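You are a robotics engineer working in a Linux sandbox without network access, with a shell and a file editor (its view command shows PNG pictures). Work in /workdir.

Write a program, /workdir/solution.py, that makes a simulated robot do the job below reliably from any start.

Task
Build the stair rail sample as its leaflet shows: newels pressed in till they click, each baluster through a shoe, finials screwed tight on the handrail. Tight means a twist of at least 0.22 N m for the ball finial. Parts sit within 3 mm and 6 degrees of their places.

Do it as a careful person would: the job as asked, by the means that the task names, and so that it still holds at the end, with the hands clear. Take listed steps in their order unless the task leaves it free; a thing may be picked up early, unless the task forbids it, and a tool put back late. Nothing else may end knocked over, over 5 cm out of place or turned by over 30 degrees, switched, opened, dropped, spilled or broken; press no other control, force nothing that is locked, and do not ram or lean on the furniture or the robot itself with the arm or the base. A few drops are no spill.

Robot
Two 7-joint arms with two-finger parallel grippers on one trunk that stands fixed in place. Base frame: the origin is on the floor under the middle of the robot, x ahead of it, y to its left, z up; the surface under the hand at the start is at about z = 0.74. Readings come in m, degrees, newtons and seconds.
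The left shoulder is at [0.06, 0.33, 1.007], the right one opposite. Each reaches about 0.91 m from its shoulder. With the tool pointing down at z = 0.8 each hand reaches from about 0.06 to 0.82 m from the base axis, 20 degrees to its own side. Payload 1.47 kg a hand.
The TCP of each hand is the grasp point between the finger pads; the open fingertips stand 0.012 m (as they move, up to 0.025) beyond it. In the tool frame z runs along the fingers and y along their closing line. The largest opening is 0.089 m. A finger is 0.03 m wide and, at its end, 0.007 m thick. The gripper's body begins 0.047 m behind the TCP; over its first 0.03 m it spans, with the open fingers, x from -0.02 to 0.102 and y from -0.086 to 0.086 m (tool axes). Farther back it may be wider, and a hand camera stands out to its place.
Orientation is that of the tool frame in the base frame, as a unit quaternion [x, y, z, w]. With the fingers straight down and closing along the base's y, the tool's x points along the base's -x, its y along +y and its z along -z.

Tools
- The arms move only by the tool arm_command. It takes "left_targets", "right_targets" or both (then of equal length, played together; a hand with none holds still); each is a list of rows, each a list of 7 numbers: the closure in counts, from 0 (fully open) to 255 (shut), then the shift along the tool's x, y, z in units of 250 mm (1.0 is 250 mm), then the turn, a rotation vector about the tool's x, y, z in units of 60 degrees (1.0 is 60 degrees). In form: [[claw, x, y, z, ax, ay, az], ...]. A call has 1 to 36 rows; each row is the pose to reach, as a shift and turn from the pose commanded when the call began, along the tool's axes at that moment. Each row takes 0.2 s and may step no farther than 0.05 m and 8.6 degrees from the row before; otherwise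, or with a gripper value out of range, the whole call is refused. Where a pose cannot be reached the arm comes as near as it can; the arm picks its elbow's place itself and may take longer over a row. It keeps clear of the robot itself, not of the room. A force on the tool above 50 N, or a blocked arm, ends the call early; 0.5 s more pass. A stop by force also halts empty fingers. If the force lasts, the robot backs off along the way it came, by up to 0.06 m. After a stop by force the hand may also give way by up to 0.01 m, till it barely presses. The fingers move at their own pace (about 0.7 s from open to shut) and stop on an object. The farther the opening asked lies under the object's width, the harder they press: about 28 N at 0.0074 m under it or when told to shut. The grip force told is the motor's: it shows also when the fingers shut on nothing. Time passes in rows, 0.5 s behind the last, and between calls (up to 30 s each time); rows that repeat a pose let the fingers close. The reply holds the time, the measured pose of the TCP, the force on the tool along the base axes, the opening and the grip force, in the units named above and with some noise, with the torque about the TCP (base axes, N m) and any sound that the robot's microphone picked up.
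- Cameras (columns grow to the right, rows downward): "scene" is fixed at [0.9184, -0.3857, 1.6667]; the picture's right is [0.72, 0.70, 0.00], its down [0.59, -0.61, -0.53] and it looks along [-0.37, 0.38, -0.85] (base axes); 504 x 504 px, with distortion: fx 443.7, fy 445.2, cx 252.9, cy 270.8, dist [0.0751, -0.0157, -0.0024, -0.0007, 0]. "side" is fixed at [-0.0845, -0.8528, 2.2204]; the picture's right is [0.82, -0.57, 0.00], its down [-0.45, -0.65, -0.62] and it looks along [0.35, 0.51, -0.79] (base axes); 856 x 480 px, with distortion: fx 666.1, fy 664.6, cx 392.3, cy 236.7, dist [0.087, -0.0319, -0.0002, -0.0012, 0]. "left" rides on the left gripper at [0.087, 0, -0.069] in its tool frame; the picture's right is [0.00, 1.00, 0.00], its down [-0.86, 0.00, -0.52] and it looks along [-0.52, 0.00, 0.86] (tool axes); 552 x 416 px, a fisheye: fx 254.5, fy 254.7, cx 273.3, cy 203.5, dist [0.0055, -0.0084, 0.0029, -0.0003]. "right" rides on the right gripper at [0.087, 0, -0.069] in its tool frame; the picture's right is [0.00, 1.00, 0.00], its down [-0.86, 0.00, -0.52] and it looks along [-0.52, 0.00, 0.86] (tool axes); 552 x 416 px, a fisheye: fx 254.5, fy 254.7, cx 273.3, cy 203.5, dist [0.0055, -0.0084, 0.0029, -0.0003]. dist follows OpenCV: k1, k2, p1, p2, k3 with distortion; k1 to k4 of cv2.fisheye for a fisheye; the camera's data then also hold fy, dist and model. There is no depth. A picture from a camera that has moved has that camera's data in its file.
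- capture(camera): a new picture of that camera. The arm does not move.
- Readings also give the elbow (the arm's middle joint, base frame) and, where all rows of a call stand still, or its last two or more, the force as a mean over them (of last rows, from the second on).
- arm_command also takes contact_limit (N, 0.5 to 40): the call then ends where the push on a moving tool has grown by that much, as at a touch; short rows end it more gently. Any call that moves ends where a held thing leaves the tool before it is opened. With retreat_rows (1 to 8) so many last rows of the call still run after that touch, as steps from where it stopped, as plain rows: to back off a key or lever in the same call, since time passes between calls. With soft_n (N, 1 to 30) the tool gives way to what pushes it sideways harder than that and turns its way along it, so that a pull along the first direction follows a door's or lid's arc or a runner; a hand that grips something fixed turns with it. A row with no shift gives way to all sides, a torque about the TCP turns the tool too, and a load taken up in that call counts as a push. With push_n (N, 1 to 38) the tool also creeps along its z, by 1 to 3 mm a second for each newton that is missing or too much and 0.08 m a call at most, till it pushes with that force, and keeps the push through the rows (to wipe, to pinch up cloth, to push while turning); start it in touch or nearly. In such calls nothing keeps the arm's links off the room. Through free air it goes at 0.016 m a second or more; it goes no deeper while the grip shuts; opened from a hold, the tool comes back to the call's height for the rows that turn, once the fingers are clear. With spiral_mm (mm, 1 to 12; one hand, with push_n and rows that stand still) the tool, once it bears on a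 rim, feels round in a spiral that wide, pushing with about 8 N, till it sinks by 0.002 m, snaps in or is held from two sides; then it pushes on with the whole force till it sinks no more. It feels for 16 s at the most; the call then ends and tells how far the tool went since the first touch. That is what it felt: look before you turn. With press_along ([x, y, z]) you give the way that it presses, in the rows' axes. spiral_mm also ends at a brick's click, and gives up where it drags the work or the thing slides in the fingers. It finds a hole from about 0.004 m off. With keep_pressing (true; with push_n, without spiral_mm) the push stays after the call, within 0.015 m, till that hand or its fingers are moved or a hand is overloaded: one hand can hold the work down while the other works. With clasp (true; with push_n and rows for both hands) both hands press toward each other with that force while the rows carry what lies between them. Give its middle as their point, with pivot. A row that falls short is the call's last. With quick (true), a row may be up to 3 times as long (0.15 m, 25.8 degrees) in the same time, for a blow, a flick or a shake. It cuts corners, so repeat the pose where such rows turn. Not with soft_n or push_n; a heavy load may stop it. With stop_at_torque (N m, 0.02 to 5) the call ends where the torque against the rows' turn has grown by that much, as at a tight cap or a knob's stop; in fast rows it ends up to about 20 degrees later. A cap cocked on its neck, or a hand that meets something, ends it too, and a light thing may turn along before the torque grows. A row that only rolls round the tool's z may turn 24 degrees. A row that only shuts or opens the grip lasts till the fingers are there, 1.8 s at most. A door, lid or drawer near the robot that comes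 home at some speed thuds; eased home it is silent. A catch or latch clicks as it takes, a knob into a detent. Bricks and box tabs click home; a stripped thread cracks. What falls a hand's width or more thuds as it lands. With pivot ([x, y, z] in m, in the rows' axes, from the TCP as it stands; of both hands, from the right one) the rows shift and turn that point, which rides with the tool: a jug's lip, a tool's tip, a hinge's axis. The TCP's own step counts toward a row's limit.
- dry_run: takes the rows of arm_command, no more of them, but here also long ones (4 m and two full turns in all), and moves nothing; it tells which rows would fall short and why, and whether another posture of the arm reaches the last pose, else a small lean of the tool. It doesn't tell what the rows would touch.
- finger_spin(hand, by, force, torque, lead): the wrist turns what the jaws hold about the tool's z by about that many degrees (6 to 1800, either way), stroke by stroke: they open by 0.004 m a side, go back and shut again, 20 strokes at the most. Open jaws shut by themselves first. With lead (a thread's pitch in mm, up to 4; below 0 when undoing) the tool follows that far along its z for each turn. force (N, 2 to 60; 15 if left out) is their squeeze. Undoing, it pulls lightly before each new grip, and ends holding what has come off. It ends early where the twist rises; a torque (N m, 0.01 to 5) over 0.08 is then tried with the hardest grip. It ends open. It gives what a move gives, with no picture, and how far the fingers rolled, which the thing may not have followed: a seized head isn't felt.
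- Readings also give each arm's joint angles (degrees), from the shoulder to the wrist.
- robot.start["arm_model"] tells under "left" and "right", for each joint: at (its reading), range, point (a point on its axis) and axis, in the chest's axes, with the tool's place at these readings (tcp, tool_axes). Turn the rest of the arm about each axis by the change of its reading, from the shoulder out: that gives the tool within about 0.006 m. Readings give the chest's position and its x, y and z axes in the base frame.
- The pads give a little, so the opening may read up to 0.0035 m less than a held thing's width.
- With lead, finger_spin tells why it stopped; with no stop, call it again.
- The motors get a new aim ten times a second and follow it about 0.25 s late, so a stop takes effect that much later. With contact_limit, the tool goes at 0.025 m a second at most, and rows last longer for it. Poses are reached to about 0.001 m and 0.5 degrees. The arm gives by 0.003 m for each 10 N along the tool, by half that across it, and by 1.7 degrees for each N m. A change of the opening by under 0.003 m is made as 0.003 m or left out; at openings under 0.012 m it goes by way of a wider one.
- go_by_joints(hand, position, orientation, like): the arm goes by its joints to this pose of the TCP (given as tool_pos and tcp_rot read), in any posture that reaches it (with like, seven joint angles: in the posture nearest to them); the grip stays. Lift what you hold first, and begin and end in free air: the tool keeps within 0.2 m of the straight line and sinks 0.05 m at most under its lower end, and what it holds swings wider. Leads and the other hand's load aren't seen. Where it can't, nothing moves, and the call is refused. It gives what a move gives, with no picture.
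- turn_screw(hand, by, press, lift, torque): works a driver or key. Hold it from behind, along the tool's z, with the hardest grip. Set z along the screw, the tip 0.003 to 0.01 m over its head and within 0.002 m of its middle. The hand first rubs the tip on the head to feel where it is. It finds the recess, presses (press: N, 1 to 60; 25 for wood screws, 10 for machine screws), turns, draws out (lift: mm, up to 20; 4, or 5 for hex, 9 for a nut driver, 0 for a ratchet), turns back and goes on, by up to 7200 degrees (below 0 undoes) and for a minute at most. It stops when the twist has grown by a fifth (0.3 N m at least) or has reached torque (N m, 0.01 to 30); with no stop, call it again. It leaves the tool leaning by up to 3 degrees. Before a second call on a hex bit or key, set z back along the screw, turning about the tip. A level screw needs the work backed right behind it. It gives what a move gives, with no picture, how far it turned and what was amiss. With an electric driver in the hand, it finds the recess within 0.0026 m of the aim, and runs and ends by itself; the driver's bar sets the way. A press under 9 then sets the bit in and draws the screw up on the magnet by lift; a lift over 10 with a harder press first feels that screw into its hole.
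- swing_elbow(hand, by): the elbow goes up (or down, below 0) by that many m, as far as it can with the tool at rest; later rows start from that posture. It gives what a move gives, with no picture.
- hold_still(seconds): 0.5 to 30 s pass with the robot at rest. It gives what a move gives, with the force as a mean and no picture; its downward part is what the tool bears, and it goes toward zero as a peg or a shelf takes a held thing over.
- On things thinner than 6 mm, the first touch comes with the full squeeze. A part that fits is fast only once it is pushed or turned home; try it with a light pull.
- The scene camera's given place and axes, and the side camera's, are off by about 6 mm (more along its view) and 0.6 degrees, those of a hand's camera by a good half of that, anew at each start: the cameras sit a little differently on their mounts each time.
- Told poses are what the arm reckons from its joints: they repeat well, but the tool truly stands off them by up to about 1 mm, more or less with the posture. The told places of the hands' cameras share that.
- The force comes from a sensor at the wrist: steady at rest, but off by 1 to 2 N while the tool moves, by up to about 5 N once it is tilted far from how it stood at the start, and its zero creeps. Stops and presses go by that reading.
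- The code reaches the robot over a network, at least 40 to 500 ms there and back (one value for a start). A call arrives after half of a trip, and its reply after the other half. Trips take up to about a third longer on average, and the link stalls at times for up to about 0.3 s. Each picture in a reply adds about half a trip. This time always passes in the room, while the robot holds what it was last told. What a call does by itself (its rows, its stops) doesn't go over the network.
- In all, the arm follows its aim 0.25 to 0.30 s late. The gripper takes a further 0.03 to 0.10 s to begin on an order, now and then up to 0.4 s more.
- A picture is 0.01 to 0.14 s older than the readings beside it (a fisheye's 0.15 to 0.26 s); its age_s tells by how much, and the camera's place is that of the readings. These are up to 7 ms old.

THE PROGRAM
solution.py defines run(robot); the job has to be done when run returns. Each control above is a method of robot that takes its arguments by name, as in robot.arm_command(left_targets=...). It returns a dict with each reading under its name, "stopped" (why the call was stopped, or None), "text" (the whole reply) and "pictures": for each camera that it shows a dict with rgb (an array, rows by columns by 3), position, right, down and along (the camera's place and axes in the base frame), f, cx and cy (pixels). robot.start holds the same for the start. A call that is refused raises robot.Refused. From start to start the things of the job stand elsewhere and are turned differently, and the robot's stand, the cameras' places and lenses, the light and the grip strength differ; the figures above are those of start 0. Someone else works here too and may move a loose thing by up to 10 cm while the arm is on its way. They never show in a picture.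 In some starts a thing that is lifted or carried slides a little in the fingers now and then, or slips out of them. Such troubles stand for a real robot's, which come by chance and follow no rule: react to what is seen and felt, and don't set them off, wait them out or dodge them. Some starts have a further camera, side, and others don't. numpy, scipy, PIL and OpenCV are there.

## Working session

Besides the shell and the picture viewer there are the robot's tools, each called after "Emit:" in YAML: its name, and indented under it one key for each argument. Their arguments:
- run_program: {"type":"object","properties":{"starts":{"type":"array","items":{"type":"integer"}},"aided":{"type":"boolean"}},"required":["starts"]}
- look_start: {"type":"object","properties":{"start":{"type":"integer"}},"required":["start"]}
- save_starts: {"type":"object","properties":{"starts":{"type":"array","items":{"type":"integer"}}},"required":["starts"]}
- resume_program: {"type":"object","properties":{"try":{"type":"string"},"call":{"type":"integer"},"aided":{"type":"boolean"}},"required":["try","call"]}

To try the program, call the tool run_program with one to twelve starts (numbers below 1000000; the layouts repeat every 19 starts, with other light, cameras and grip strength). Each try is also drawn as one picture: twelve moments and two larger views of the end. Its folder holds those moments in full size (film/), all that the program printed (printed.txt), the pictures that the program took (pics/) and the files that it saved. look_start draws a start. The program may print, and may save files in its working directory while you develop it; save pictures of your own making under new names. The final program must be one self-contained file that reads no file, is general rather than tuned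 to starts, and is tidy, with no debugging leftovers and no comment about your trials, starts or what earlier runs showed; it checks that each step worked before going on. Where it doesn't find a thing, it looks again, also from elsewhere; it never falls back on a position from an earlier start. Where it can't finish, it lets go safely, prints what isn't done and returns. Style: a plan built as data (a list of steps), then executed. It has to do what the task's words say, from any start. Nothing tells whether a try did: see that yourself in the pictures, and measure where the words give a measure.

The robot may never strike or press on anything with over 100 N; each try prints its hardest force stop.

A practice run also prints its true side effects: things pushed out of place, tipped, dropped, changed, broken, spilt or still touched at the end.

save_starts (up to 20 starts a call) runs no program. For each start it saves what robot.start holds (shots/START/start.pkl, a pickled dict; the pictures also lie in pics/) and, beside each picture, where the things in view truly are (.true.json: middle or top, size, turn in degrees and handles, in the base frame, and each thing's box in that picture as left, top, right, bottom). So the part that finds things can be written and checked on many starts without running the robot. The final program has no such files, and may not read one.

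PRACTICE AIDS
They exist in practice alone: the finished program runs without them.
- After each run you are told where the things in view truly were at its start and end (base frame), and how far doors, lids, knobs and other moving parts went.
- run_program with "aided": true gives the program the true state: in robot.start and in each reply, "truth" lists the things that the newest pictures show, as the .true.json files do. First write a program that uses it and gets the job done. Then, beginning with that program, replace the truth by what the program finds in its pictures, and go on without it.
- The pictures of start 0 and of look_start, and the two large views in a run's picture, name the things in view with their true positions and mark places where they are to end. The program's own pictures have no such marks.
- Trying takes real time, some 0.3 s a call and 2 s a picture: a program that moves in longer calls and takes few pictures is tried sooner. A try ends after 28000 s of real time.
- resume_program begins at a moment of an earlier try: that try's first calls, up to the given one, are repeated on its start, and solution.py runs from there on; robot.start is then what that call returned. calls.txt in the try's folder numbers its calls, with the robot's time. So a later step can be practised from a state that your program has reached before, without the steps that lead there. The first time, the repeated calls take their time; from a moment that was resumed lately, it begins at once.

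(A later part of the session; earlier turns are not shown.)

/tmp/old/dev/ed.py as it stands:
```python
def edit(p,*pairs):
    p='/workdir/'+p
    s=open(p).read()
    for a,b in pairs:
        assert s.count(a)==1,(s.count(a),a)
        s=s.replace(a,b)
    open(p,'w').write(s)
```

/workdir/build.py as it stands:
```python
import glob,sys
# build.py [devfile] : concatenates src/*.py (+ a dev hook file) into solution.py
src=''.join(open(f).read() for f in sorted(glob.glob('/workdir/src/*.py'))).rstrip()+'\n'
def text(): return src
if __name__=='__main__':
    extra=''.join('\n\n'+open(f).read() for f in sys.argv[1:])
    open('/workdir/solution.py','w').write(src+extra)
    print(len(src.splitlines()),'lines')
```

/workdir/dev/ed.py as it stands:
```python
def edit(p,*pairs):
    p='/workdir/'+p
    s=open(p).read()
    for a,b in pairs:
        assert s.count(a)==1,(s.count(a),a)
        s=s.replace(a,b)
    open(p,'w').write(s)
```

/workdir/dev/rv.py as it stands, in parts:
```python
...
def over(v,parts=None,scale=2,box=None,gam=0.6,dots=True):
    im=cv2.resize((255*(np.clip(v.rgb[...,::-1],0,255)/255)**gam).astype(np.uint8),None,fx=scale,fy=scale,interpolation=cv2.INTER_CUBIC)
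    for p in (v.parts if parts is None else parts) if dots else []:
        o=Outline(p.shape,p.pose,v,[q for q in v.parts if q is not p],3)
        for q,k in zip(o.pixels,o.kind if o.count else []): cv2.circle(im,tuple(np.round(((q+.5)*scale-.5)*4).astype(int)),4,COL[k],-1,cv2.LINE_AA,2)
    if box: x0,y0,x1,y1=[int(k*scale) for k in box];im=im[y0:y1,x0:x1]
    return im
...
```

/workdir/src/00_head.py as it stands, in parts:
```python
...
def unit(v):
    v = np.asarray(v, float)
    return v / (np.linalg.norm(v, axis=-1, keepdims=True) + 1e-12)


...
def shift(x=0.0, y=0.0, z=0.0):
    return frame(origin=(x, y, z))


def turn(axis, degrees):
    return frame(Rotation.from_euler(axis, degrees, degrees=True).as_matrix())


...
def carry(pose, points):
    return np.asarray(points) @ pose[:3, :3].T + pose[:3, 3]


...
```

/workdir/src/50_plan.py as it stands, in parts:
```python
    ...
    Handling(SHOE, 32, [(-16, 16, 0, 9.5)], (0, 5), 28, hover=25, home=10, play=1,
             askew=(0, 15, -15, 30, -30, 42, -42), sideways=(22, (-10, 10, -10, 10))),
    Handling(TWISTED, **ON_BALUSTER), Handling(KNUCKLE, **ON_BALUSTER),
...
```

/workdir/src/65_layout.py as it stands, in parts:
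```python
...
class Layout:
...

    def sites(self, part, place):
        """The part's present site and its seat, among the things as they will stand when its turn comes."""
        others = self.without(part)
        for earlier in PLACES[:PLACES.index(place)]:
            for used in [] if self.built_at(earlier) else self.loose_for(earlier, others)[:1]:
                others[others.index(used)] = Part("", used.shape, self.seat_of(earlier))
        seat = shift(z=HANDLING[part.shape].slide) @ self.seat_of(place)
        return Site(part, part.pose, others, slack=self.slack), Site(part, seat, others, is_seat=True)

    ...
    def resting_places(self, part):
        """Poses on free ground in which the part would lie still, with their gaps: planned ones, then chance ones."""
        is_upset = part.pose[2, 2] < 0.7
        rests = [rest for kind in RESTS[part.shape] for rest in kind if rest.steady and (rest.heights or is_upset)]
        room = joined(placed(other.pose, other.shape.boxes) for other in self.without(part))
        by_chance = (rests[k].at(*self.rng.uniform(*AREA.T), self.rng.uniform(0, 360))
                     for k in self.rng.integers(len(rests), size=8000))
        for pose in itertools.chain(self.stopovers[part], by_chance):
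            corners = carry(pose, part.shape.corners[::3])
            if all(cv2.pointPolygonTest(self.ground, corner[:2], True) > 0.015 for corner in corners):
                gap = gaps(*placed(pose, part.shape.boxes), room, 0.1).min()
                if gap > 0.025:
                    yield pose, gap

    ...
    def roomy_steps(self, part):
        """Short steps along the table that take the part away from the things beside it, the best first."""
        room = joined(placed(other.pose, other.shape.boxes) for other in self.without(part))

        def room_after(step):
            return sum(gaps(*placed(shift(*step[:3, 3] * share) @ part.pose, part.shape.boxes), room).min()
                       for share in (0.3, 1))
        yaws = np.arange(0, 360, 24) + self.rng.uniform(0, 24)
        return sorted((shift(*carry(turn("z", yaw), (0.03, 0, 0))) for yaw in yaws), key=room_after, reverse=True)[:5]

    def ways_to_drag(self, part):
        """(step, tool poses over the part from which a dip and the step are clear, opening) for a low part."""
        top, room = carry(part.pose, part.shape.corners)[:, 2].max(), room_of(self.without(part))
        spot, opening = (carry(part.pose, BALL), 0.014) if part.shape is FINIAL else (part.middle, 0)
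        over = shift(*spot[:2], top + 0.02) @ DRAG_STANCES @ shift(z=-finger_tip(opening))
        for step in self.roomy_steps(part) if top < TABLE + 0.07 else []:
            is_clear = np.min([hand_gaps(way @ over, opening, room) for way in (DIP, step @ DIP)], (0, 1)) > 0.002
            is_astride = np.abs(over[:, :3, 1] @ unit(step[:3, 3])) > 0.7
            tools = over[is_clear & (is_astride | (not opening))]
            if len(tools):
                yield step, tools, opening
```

Emit:
run_program:
  starts: [1,4,9]
  aided: true

```text
start 1: the program ran to its end; ended at 311 s after 133 calls; force stops 1, the hardest at 50 N; side effects: none; picture: runs/021_start1/film.png
truly, at the start (base frame, m): oak sample base middle [0.551, 0.058, 0.763], turned -91.0 degrees; oak shoe rail middle [0.676, 0.086, 0.748], turned -93.0 degrees; iron shoe middle [0.579, -0.354, 0.751], turned 69.0 degrees; twisted baluster middle [0.559, -0.246, 0.843], turned -98.0 degrees; iron shoe middle [0.758, -0.123, 0.751], turned 114.0 degrees; knuckle baluster middle [0.5, -0.238, 0.843], turned -98.0 degrees; iron shoe middle [0.407, -0.26, 0.751], turned -151.0 degrees; knuckle baluster middle [0.619, -0.254, 0.843], turned -98.0 degrees; iron shoe middle [0.764, -0.354, 0.751], turned 42.0 degrees; twisted baluster middle [0.678, -0.263, 0.843], turned -98.0 degrees; white newel skirt middle [0.594, 0.587, 0.753], turned -115.0 degrees; oak newel skirt middle [0.738, 0.505, 0.753], turned -15.0 degrees; oak handrail middle [0.445, 0.08, 0.76], turned -90.0 degrees; white newel middle [0.386, 0.328, 0.761], turned 83.0 degrees; oak newel middle [0.669, 0.27, 0.856], turned 134.0 degrees; ball finial middle [0.619, 0.464, 0.757], turned -61.0 degrees
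truly, at the end (base frame, m): oak sample base middle [0.551, 0.058, 0.763], turned -91.0 degrees; oak shoe rail middle [0.676, 0.086, 0.748], turned -93.0 degrees; iron shoe middle [0.549, -0.346, 0.751], turned 70.0 degrees; twisted baluster middle [0.559, -0.246, 0.843], turned -98.0 degrees; iron shoe middle [0.758, -0.123, 0.751], turned 114.0 degrees; knuckle baluster middle [0.5, -0.238, 0.843], turned -98.0 degrees; iron shoe middle [0.431, -0.215, 0.751], turned -154.0 degrees; knuckle baluster middle [0.619, -0.254, 0.843], turned -98.0 degrees; iron shoe middle [0.791, -0.352, 0.751], turned 42.0 degrees; twisted baluster middle [0.678, -0.263, 0.843], turned -98.0 degrees; white newel skirt middle [0.594, 0.587, 0.753], turned -115.0 degrees; oak newel skirt middle [0.738, 0.505, 0.753], turned -15.0 degrees; oak handrail middle [0.445, 0.08, 0.76], turned -90.0 degrees; white newel middle [0.386, 0.328, 0.761], turned 83.0 degrees; oak newel middle [0.669, 0.27, 0.856], turned 134.0 degrees; ball finial middle [0.619, 0.464, 0.757], turned -61.0 degrees
no move False
drag shoe [1, 2, 3, 4] step [29.89  2.55] went (array([27.,  2.,  0.]), 0, 0)
drag shoe [5, 7] step [-9.83 28.35] went (array([24., 45.,  0.]), 0, 0)
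drag shoe [6, 8] step [-28.68   8.8 ] went (array([-30.,   8.,   0.]), 0, 0)
drag finial [1, 2, 3, 4] step [28.86  8.19] went (array([0., 0., 0.]), 88, 88)

start 4: the program ran to its end; ended at 193 s after 87 calls; force stops 0; side effects: none; picture: runs/021_start4/film.png
truly, at the start (base frame, m): oak sample base middle [0.518, -0.021, 0.763], turned -91.0 degrees; oak shoe rail middle [0.66, 0.0, 0.748], turned -100.0 degrees; iron shoe middle [0.681, -0.179, 0.751], turned -23.0 degrees; twisted baluster middle [0.521, -0.31, 0.843], turned -95.0 degrees; iron shoe middle [0.377, -0.26, 0.751], turned -39.0 degrees; knuckle baluster middle [0.461, -0.305, 0.843], turned -95.0 degrees; iron shoe middle [0.458, -0.397, 0.751], turned 159.0 degrees; knuckle baluster middle [0.581, -0.315, 0.843], turned -95.0 degrees; iron shoe middle [0.736, -0.319, 0.751], turned -98.0 degrees; twisted baluster middle [0.641, -0.319, 0.843], turned -95.0 degrees; white newel skirt middle [0.388, 0.268, 0.753], turned 56.0 degrees; oak newel skirt middle [0.477, 0.438, 0.753], turned 100.0 degrees; oak handrail middle [0.405, -0.021, 0.76], turned -88.0 degrees; white newel middle [0.563, 0.372, 0.856], turned 174.0 degrees; oak newel middle [0.705, 0.291, 0.761], turned -97.0 degrees; ball finial middle [0.64, 0.349, 0.757], turned -147.0 degrees
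truly, at the end (base frame, m): oak sample base middle [0.518, -0.021, 0.763], turned -91.0 degrees; oak shoe rail middle [0.66, 0.0, 0.748], turned -100.0 degrees; iron shoe middle [0.669, -0.21, 0.751], turned -23.0 degrees; twisted baluster middle [0.521, -0.31, 0.843], turned -95.0 degrees; iron shoe middle [0.377, -0.26, 0.751], turned -39.0 degrees; knuckle baluster middle [0.461, -0.305, 0.843], turned -95.0 degrees; iron shoe middle [0.432, -0.415, 0.751], turned 159.0 degrees; knuckle baluster middle [0.581, -0.315, 0.843], turned -95.0 degrees; iron shoe middle [0.759, -0.313, 0.751], turned -102.0 degrees; twisted baluster middle [0.641, -0.319, 0.843], turned -95.0 degrees; white newel skirt middle [0.388, 0.268, 0.753], turned 56.0 degrees; oak newel skirt middle [0.477, 0.438, 0.753], turned 100.0 degrees; oak handrail middle [0.405, -0.021, 0.76], turned -88.0 degrees; white newel middle [0.563, 0.372, 0.856], turned 174.0 degrees; oak newel middle [0.705, 0.291, 0.761], turned -97.0 degrees; ball finial middle [0.635, 0.385, 0.757], turned -52.0 degrees
no move False
drag shoe [1, 2, 3, 4] step [ -7.26 -29.11] went (array([-12., -31.,   0.]), 0, 0)
drag shoe [5, 7] step [-23.92 -18.11] went (array([-26., -18.,   0.]), 0, 0)
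drag shoe [6, 8] step [29.39  6.02] went (array([23.,  6.,  0.]), 0, 0)
drag finial [1, 2, 3, 4] step [ 2.06 29.93] went (array([-5., 36.,  0.]), 88, 88)

start 9: the program ran to its end; ended at 176 s after 86 calls; force stops 0; side effects: sr finial1 on the floor; picture: runs/021_start9/film.png
truly, at the start (base frame, m): oak sample base middle [0.504, 0.094, 0.763], turned -90.0 degrees; oak shoe rail middle [0.635, 0.08, 0.748], turned -90.0 degrees; iron shoe middle [0.688, -0.233, 0.751], turned -100.0 degrees; twisted baluster middle [0.489, -0.218, 0.843], turned -92.0 degrees; iron shoe middle [0.461, -0.332, 0.751], turned 48.0 degrees; knuckle baluster middle [0.429, -0.216, 0.843], turned -92.0 degrees; iron shoe middle [0.36, -0.276, 0.751], turned 106.0 degrees; knuckle baluster middle [0.548, -0.22, 0.843], turned -92.0 degrees; iron shoe middle [0.693, -0.054, 0.751], turned 81.0 degrees; twisted baluster middle [0.608, -0.222, 0.843], turned -92.0 degrees; white newel skirt middle [0.426, 0.363, 0.753], turned 23.0 degrees; oak newel skirt middle [0.632, 0.268, 0.753], turned -113.0 degrees; oak handrail middle [0.391, 0.078, 0.76], turned -92.0 degrees; white newel middle [0.716, 0.386, 0.761], turned 142.0 degrees; oak newel middle [0.695, 0.522, 0.761], turned -178.0 degrees; ball finial middle [0.334, 0.337, 0.757], turned -174.0 degrees
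truly, at the end (base frame, m): oak sample base middle [0.504, 0.094, 0.763], turned -90.0 degrees; oak shoe rail middle [0.635, 0.08, 0.748], turned -90.0 degrees; iron shoe middle [0.714, -0.244, 0.751], turned -100.0 degrees; twisted baluster middle [0.489, -0.218, 0.843], turned -92.0 degrees; iron shoe middle [0.488, -0.323, 0.751], turned 48.0 degrees; knuckle baluster middle [0.429, -0.216, 0.843], turned -92.0 degrees; iron shoe middle [0.331, -0.288, 0.751], turned 105.0 degrees; knuckle baluster middle [0.548, -0.22, 0.843], turned -92.0 degrees; iron shoe middle [0.693, -0.054, 0.751], turned 81.0 degrees; twisted baluster middle [0.608, -0.222, 0.843], turned -92.0 degrees; white newel skirt middle [0.426, 0.363, 0.753], turned 23.0 degrees; oak newel skirt middle [0.632, 0.268, 0.753], turned -113.0 degrees; oak handrail middle [0.391, 0.078, 0.76], turned -92.0 degrees; white newel middle [0.716, 0.386, 0.761], turned 142.0 degrees; oak newel middle [0.695, 0.522, 0.761], turned -178.0 degrees; ball finial middle [0.334, 0.337, 0.757], turned -174.0 degrees
no move False
drag shoe [1, 2, 3, 4] step [28.84  8.27] went (array([27.,  9.,  0.]), 0, 0)
drag shoe [5, 7] step [ 27.64 -11.66] went (array([ 26., -11.,   0.]), 0, 0)
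drag shoe [6, 8] step [-27.5 -12. ] went (array([-29., -12.,   0.]), 0, 0)
drag finial [1, 2, 3, 4] step [-29.98  -1.08] went (array([0., 0., 0.]), 88, 88)
```

```bash
cd /workdir; for s in 1 9 4; do echo == $s; grep -A9 "== drag" runs/021_start$s/log.txt | grep -v "go_\|^--" | sed -E 's/ (left|right) joints allow a turn about the tool.s z of: \[[^]]*\]//; s/  +/ /g' | cut -c1-260; done
```

```text
== 1
[101 211s] == drag shoe
[102 241s] arm r 1r c255 d[0. 0. 0.] a0.0 p [ 473.2 -371.8 1039.8] F [0.0, 0.5, 0.0] M [-0.08, 0.01, 0.0] w 0.0 
[105 249s] arm r 10r c255 d[ 0. 8.65 26.63] a0.0 {'contact_limit': 4} p [ 757.3 -348.8 786. ] F [-0.5, 0.0, 0.8] M [-0.04, -0.02, -0.02] w 0.0 STOP stopped in row 10 (right hand): the force on the tool changed by as much as was asked; the commanded pose now li
[106 252s] arm r 10r c255 d[-22.94 -18.39 5.97] a0.0 {'push_n': 16} p [ 789.7 -345.9 785.7] F [-6.4, 0.4, 17.7] M [-0.19, 0.17, -0.04] w 0.0 
[107 254s] arm r 2r c255 d[ 2.15 -4.4 -19.15] a0.8 p [ 784.4 -346.1 790.7] F [0.1, 0.4, 0.2] M [-0.06, 0.02, -0.03] w 0.0 
[110 258s] == drag shoe
[113 268s] arm r 10r c255 d[ 0. 16.46 22.65] a0.0 {'contact_limit': 4} p [ 406.3 -246.2 773.7] F [-0.2, -0.3, 0.4] M [0.05, -0.04, 0.0] w 0.0 
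[114 271s] arm r 10r c255 d[ 9.83 22.93 -16.66] a0.0 {'contact_limit': 18} p [ 396.4 -217.7 773.8] F [-0.1, 0.0, -0.1] M [-0.02, -0.02, -0.01] w 0.0 
[115 272s] arm r 3r c255 d[ 0.5 -16.8 -22.39] a0.2 p [ 396. -218.4 801.6] F [-0.2, 0.5, -0.2] M [-0.09, -0.03, 0.0] w 0.0 
[119 277s] == drag shoe
[121 285s] arm r 10r c255 d[-16.46 0. 22.65] a0.0 {'contact_limit': 4} p [ 574.5 -352.6 781.8] F [0.7, 0.2, 1.3] M [-0.03, -0.06, -0.02] w 0.0 
[122 288s] arm r 10r c255 d[-24.25 -1.08 -17.62] a0.0 {'contact_limit': 18} p [ 545.3 -344.6 782. ] F [0.9, -0.2, 2.5] M [-0.04, -0.06, -0.05] w 0.0 
[123 289s] arm r 3r c255 d[ 15.69 -0.43 -21.78] a0.2 p [ 545.2 -344.2 807. ] F [0.1, -0.2, -0.4] M [-0.01, -0.02, 0.0] w 0.0 
[126 293s] == drag finial
[127 296s] arm l 1r c215 d[0. 0. 0.] a0.0 p [ 298.8 500.3 1099.7] F [0.3, -0.3, -0.5] M [0.04, 0.05, -0.01] w 0.014 
[129 303s] arm l 10r c215 d[ 0. 8.65 26.63] a0.0 {'contact_limit': 4} p [458.9 533.8 799.6] F [0.1, -0.1, 0.3] M [0.0, 0.0, 0.0] w 0.0136 STOP stopped in row 9 (left hand): the force on the tool changed by as much as was asked; the commanded pose now lies on t
[130 305s] arm l 10r c215 d[-15.38 -24.5 7.96] a0.0 {'push_n': 16} p [477. 538.8 796.4] F [-0.9, -0.2, 4.0] M [-0.04, 0.04, -0.01] w 0.014 STOP stopped in row 8 (left hand): the force on the tool passed its limit at 50 N (the readings are from after the stop);
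[131 307s] arm l 3r c215 d[ -5.8 -15.45 -18.74] a0.4 p [486.6 542. 817.7] F [-0.1, 0.2, -0.9] M [-0.03, -0.05, -0.02] w 0.014 stops so far: 1, the hardest at 50 N
[133 310s] end cpu 58.699967935
== 9
[51 80s] == drag shoe
[52 109s] arm r 1r c255 d[0. 0. 0.] a0.0 p [ 449.2 -418.4 1040. ] F [0.1, -0.3, -0.2] M [0.04, 0.02, 0.0] w 0.0 
[54 115s] arm r 10r c255 d[ 0. 8.65 26.63] a0.0 {'contact_limit': 4} p [ 458.7 -338.9 787. ] F [0.3, -0.2, 0.1] M [0.01, 0.07, 0.03] w 0.0 STOP stopped in row 9 (right hand): the force on the tool changed by as much as was asked; the commanded pose now lies on
[55 118s] arm r 11r c255 d[ 25.72 -14.69 4.77] a0.0 {'push_n': 16} p [ 488.2 -331.9 786.8] F [-6.1, -1.3, 18.0] M [0.07, 0.26, 0.06] w 0.0 
[56 119s] arm r 2r c255 d[ -1.46 -6.8 -17.37] a0.1 p [ 485.5 -328.8 797.3] F [0.1, -0.1, 0.0] M [0.01, 0.04, 0.02] w 0.0 
[59 121s] == drag shoe
[62 129s] arm r 10r c255 d[ 0. 16.46 22.65] a0.0 {'contact_limit': 4} p [ 687.7 -217.8 785. ] F [0.2, -0.6, 0.5] M [0.07, -0.04, -0.03] w 0.0 STOP stopped in row 8 (right hand): the force on the tool changed by as much as was asked; the commanded pose now lies
[63 132s] arm r 10r c255 d[-27.64 -9.43 6.85] a0.0 {'push_n': 16} p [ 718.3 -228.9 784.7] F [-0.9, -0.5, 15.0] M [-0.11, 0.13, -0.09] w 0.0 
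[64 133s] arm r 2r c255 d[ 2.68 -10.52 -13.75] a0.8 p [ 712.9 -229.8 789.7] F [0.4, -0.4, -0.5] M [0.04, 0.0, -0.06] w 0.0 
[68 138s] == drag shoe
[72 148s] arm r 10r c255 d[-16.46 0. 22.65] a0.0 {'contact_limit': 4} p [ 358.2 -270.6 782.2] F [0.4, -0.7, 3.0] M [0.07, -0.01, -0.06] w 0.0 
[73 151s] arm r 10r c255 d[ 3.62 29.66 2.63] a0.0 {'contact_limit': 18} p [ 331.2 -282.5 782.1] F [1.5, 0.2, 2.7] M [0.06, -0.04, -0.05] w 0.0 
[74 152s] arm r 3r c255 d[ 15.87 1.05 -21.76] a0.2 p [ 329.1 -283.1 807.8] F [0.6, -0.5, -0.2] M [0.07, 0.02, -0.07] w 0.0 
[79 159s] == drag finial
[80 161s] arm l 1r c215 d[0. 0. 0.] a0.0 p [ 301. 498.7 1100. ] F [0.2, 0.0, 0.3] M [0.02, 0.03, 0.0] w 0.0139 
[82 167s] arm l 10r c215 d[ 0. 8.65 26.63] a0.0 {'contact_limit': 4} p [326. 117.3 799.5] F [0.2, 0.4, 1.4] M [0.02, 0.08, 0.0] w 0.0137 STOP stopped in row 10 (left hand): the force on the tool changed by as much as was asked; the commanded pose now lies on t
[83 171s] arm l 10r c215 d[-15.92 -24.18 7.86] a0.0 {'push_n': 16} p [296.9 115. 793.3] F [-2.0, 0.0, 14.0] M [0.22, 0.2, 0.04] w 0.012 
[84 172s] arm l 3r c215 d[ 0.93 -10.23 -23.78] a0.3 p [294.2 119.1 813.5] F [0.3, -0.2, 0.1] M [0.05, 0.06, 0.0] w 0.0137 heard: thud
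[86 176s] end cpu 32.922608914
== 4
[51 89s] == drag shoe
[52 119s] arm r 1r c255 d[0. 0. 0.] a0.0 p [ 449. -419.6 1040. ] F [-0.2, 0.1, -0.3] M [0.0, -0.04, 0.0] w 0.0 
[55 128s] arm r 10r c255 d[ 0. 8.65 26.63] a0.0 {'contact_limit': 4} p [ 678.9 -171.8 785.5] F [0.0, 0.3, 0.5] M [-0.05, 0.0, -0.01] w 0.0 STOP stopped in row 9 (right hand): the force on the tool changed by as much as was asked; the commanded pose now lies on
[56 131s] arm r 10r c255 d[ 7.26 -27.68 8.99] a0.0 {'push_n': 16} p [ 676.8 -199.7 785.7] F [1.4, 0.4, 16.8] M [-0.03, 0.09, -0.05] w 0.0 
[57 133s] arm r 3r c255 d[ 5.16 -7.47 -18.18] a0.9 p [ 665.9 -203. 790.9] F [-0.3, 0.3, -0.2] M [-0.03, -0.06, 0.0] w 0.0 
[61 138s] == drag shoe
[64 146s] arm r 10r c255 d[ 0. 16.46 22.65] a0.0 {'contact_limit': 4} p [ 443.4 -404.7 785.4] F [-0.3, 0.2, 0.6] M [0.0, 0.03, 0.0] w 0.0 STOP stopped in row 8 (right hand): the force on the tool changed by as much as was asked; the commanded pose now lies on 
[65 149s] arm r 10r c255 d[ 3.72 24.08 -17.5 ] a0.0 {'push_n': 16} p [ 423. -420.9 785.3] F [2.7, 2.5, 13.9] M [0.16, -0.22, -0.1] w 0.0 
[66 150s] arm r 2r c255 d[ -0.53 -7.06 -15.31] a1.0 p [ 416.7 -423.6 794.2] F [0.2, 0.2, -0.6] M [0.02, 0.0, 0.0] w 0.0 
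[70 155s] == drag shoe
[73 164s] arm r 10r c255 d[-16.46 0. 22.65] a0.0 {'contact_limit': 4} p [ 731.1 -323.2 787.3] F [0.0, 0.4, -0.2] M [-0.02, 0.01, 0.0] w 0.0 STOP stopped in row 10 (right hand): the force on the tool changed by as much as was asked; the commanded pose now lies 
[74 167s] arm r 10r c255 d[16.11 22.44 11.7 ] a0.0 {'push_n': 16} p [ 763.2 -319.8 782.3] F [-6.3, -1.3, 17.0] M [0.13, 0.05, 0.05] w 0.0 
[75 169s] arm r 3r c255 d[ 16.92 -3.73 -20.53] a0.8 p [ 757.7 -313.6 794.1] F [0.0, 0.2, -0.4] M [0.02, 0.01, 0.01] w 0.0 
[78 172s] == drag finial
[79 175s] arm l 1r c215 d[0. 0. 0.] a0.0 p [ 300.4 499. 1099.9] F [-0.1, 0.0, 0.0] M [0.0, -0.01, 0.0] w 0.0141 
[82 183s] arm l 10r c215 d[ 0. 8.65 26.63] a0.0 {'contact_limit': 4} p [648.4 346. 799.3] F [-0.6, -0.4, 0.8] M [0.02, -0.1, -0.03] w 0.0141 STOP stopped in row 10 (left hand): the force on the tool changed by as much as was asked; the commanded pose now lies 
[83 187s] arm l 11r c215 d[ 2.06 -28.46 9.25] a0.0 {'push_n': 16} p [654. 371.7 794.4] F [-0.7, -4.6, 14.6] M [-0.09, 0.03, 0.0] w 0.0155 
[84 189s] arm l 3r c215 d[ -4.38 -11.59 -22.09] a0.4 p [645.1 380.9 808. ] F [-0.4, 0.2, -0.1] M [-0.02, -0.06, -0.03] w 0.0144 STOP stopped in row 3 (left hand): the held thing left the tool; the commanded pose is now the measured one stopped in row 3 (left h
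[87 193s] end cpu 31.724122652
```

View /workdir/runs/021_start9/film.png

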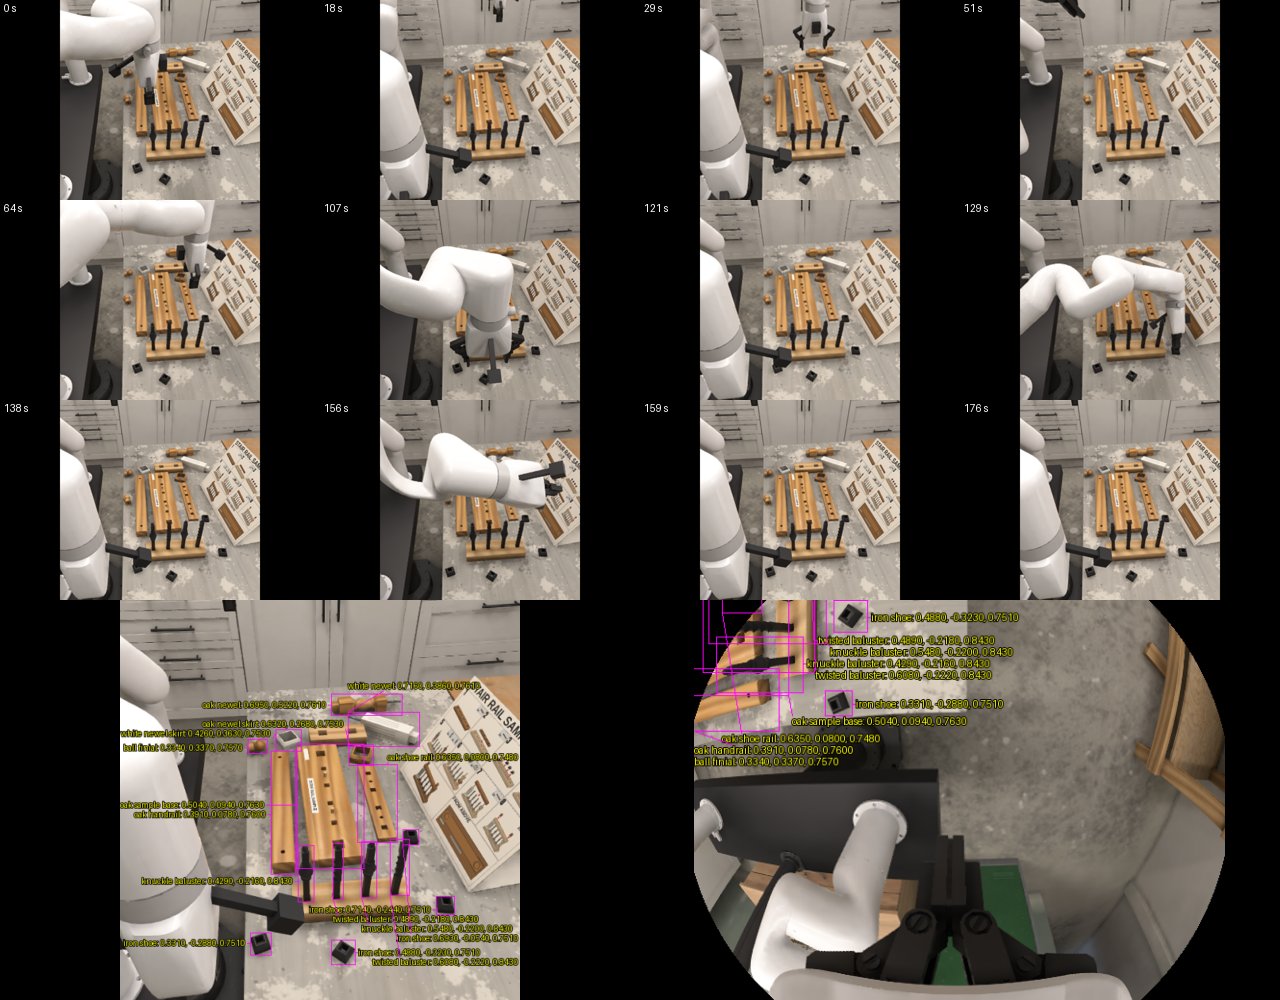

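```bash
cd /workdir; export OMP_NUM_THREADS=1 OPENBLAS_NUM_THREADS=1; python3 - <<'E'
import sys;sys.path.insert(0,'dev')
from ed import edit
edit('src/65_layout.py',
('''    def sites(self, part, place):
''','''    def inland(self, point):
        """How far within that stretch a point lies."""
        return cv2.pointPolygonTest(self.ground, point[:2], True)

    def sites(self, part, place):
'''),
('''            corners = carry(pose, part.shape.corners[::3])
            if all(cv2.pointPolygonTest(self.ground, corner[:2], True) > 0.015 for corner in corners):
''','''            if all(self.inland(corner) > 0.015 for corner in carry(pose, part.shape.corners[::3])):
'''),
('''        """Short steps along the table that take the part away from the things beside it, the best first."""
''','''        """Short steps that take the part away from its neighbours but not toward the table's edge, the best first."""
'''),
('''        yaws = np.arange(0, 360, 24) + self.rng.uniform(0, 24)
        return sorted((shift(*carry(turn("z", yaw), (0.03, 0, 0))) for yaw in yaws), key=room_after, reverse=True)[:5]
''','''        steps = [shift(*carry(turn("z", yaw), (0.03, 0, 0))) for yaw in np.arange(self.rng.uniform(0, 24), 360, 24)]
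        steps = [step for step in steps if self.inland(carry(step, part.middle)) > min(0.04, self.inland(part.middle))]
        return sorted(steps, key=room_after, reverse=True)[:5]
'''),
('''            is_astride = np.abs(over[:, :3, 1] @ unit(step[:3, 3])) > 0.7
''','''            is_astride = (np.abs(over[:, :3, 1] @ unit(step[:3, 3])) > 0.7) & (np.abs(over[:, 2, 1]) < 0.1)
'''))
edit('src/50_plan.py',(''', sideways=(22, (-10, 10, -10, 10))),''','''),'''))
E
python3 build.py; awk 'length>120' src/*.py; nohup python3 dev/t_drop.py 100 124 shoe > /tmp/d1.txt 2>&1 & nohup python3 dev/t_drop.py 200 224 shoe,knuckle\ baluster,shoe,oak\ skirt,twisted\ baluster,white\ newel > /tmp/d2.txt 2>&1 & sleep 540; cat /tmp/d1.txt /tmp/d2.txt
```

```text
2167 lines
ok 100/14 shoe102 t90 [ 388 -184   16] ssh*:r36,70A30(3.8 13s) 15s
ok 101/5 shoe102 t90 [ 540 -419   16] ssh*:r-41,20A30(2.5 15s) 17s
ok 102/8 shoe-102 t0 [ 602 -205   11] ssh*:r-10,-10A15(1.8) 9s
ok 103/10 shoe-34 t90 [ 496 -491   16] 5s
ok 104/13 shoe102 t90 [ 635 -136   16] ssh*:r-10,14(1.9 69s) ssh*:r-24,50(1.9) 80s
ok 105/5 shoe34 t180 [ 394 -244   11] ssh*:l0,66(2.2 58s) ssh*:r-24,50(2.3 10s) 71s
ok 106/10 shoe102 t180 [ 467 -324   11] ssh*:r-40,26(2.0 122s) ssh*:r39,-35(1.7) 130s
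ok 107/2 shoe34 t90 [ 569 -273   16] drag:r18 drag:r18 ssh*:l-21,35A-15(4.9) 64s
ok 108/0 shoe102 t114 [ 566 -294   14] ssh*:r-16,-16(3.7 77s) ssh*:l39,-35(1.9) 88s
ok 200/0 shoe34 t90 [637 -60  16] ssh*:l52,21A-30(2.8 54s) ssh*:l-9,65(2.2) 80s
ok 201/5 oak skirt170 t100 [500 152  30] osk*:r-5,-5(1.4) 9s
ok 202/3 twisted baluster-102 t90 [639 -40   8] 1s
ok 203/6 white newel-170 t90 [677 512  21] 2s
ok 204/14 shoe34 t114 [ 499 -263   14] ssh*:r-27,1A30(2.8 83s) ssh*:r49,-25(1.7 13s) 101s
ok 205/10 knuckle baluster34 t86 [ 404 -216   12] 1s
ok 206/10 shoe102 t114 [ 580 -324   14] ssh*:r-31,-31(3.2 100s) ssh*:r39,-35(1.7) 109s
ok 207/2 oak skirt170 t0 [663 190  13] osk*:l-20,-20(1.6) 14s
FAIL 208/16 twisted baluster102 t90 [ 578 -379    8] drag:False drag:False 6s
ok 209/13 white newel-170 t90 [715 294  21] 1s
ok 210/5 shoe34 t0 [ 388 -246   11] ssh*:l0,0A-15(1.2) 7s
ok 211/3 knuckle baluster-34 t86 [ 645 -135   12] 1s
```

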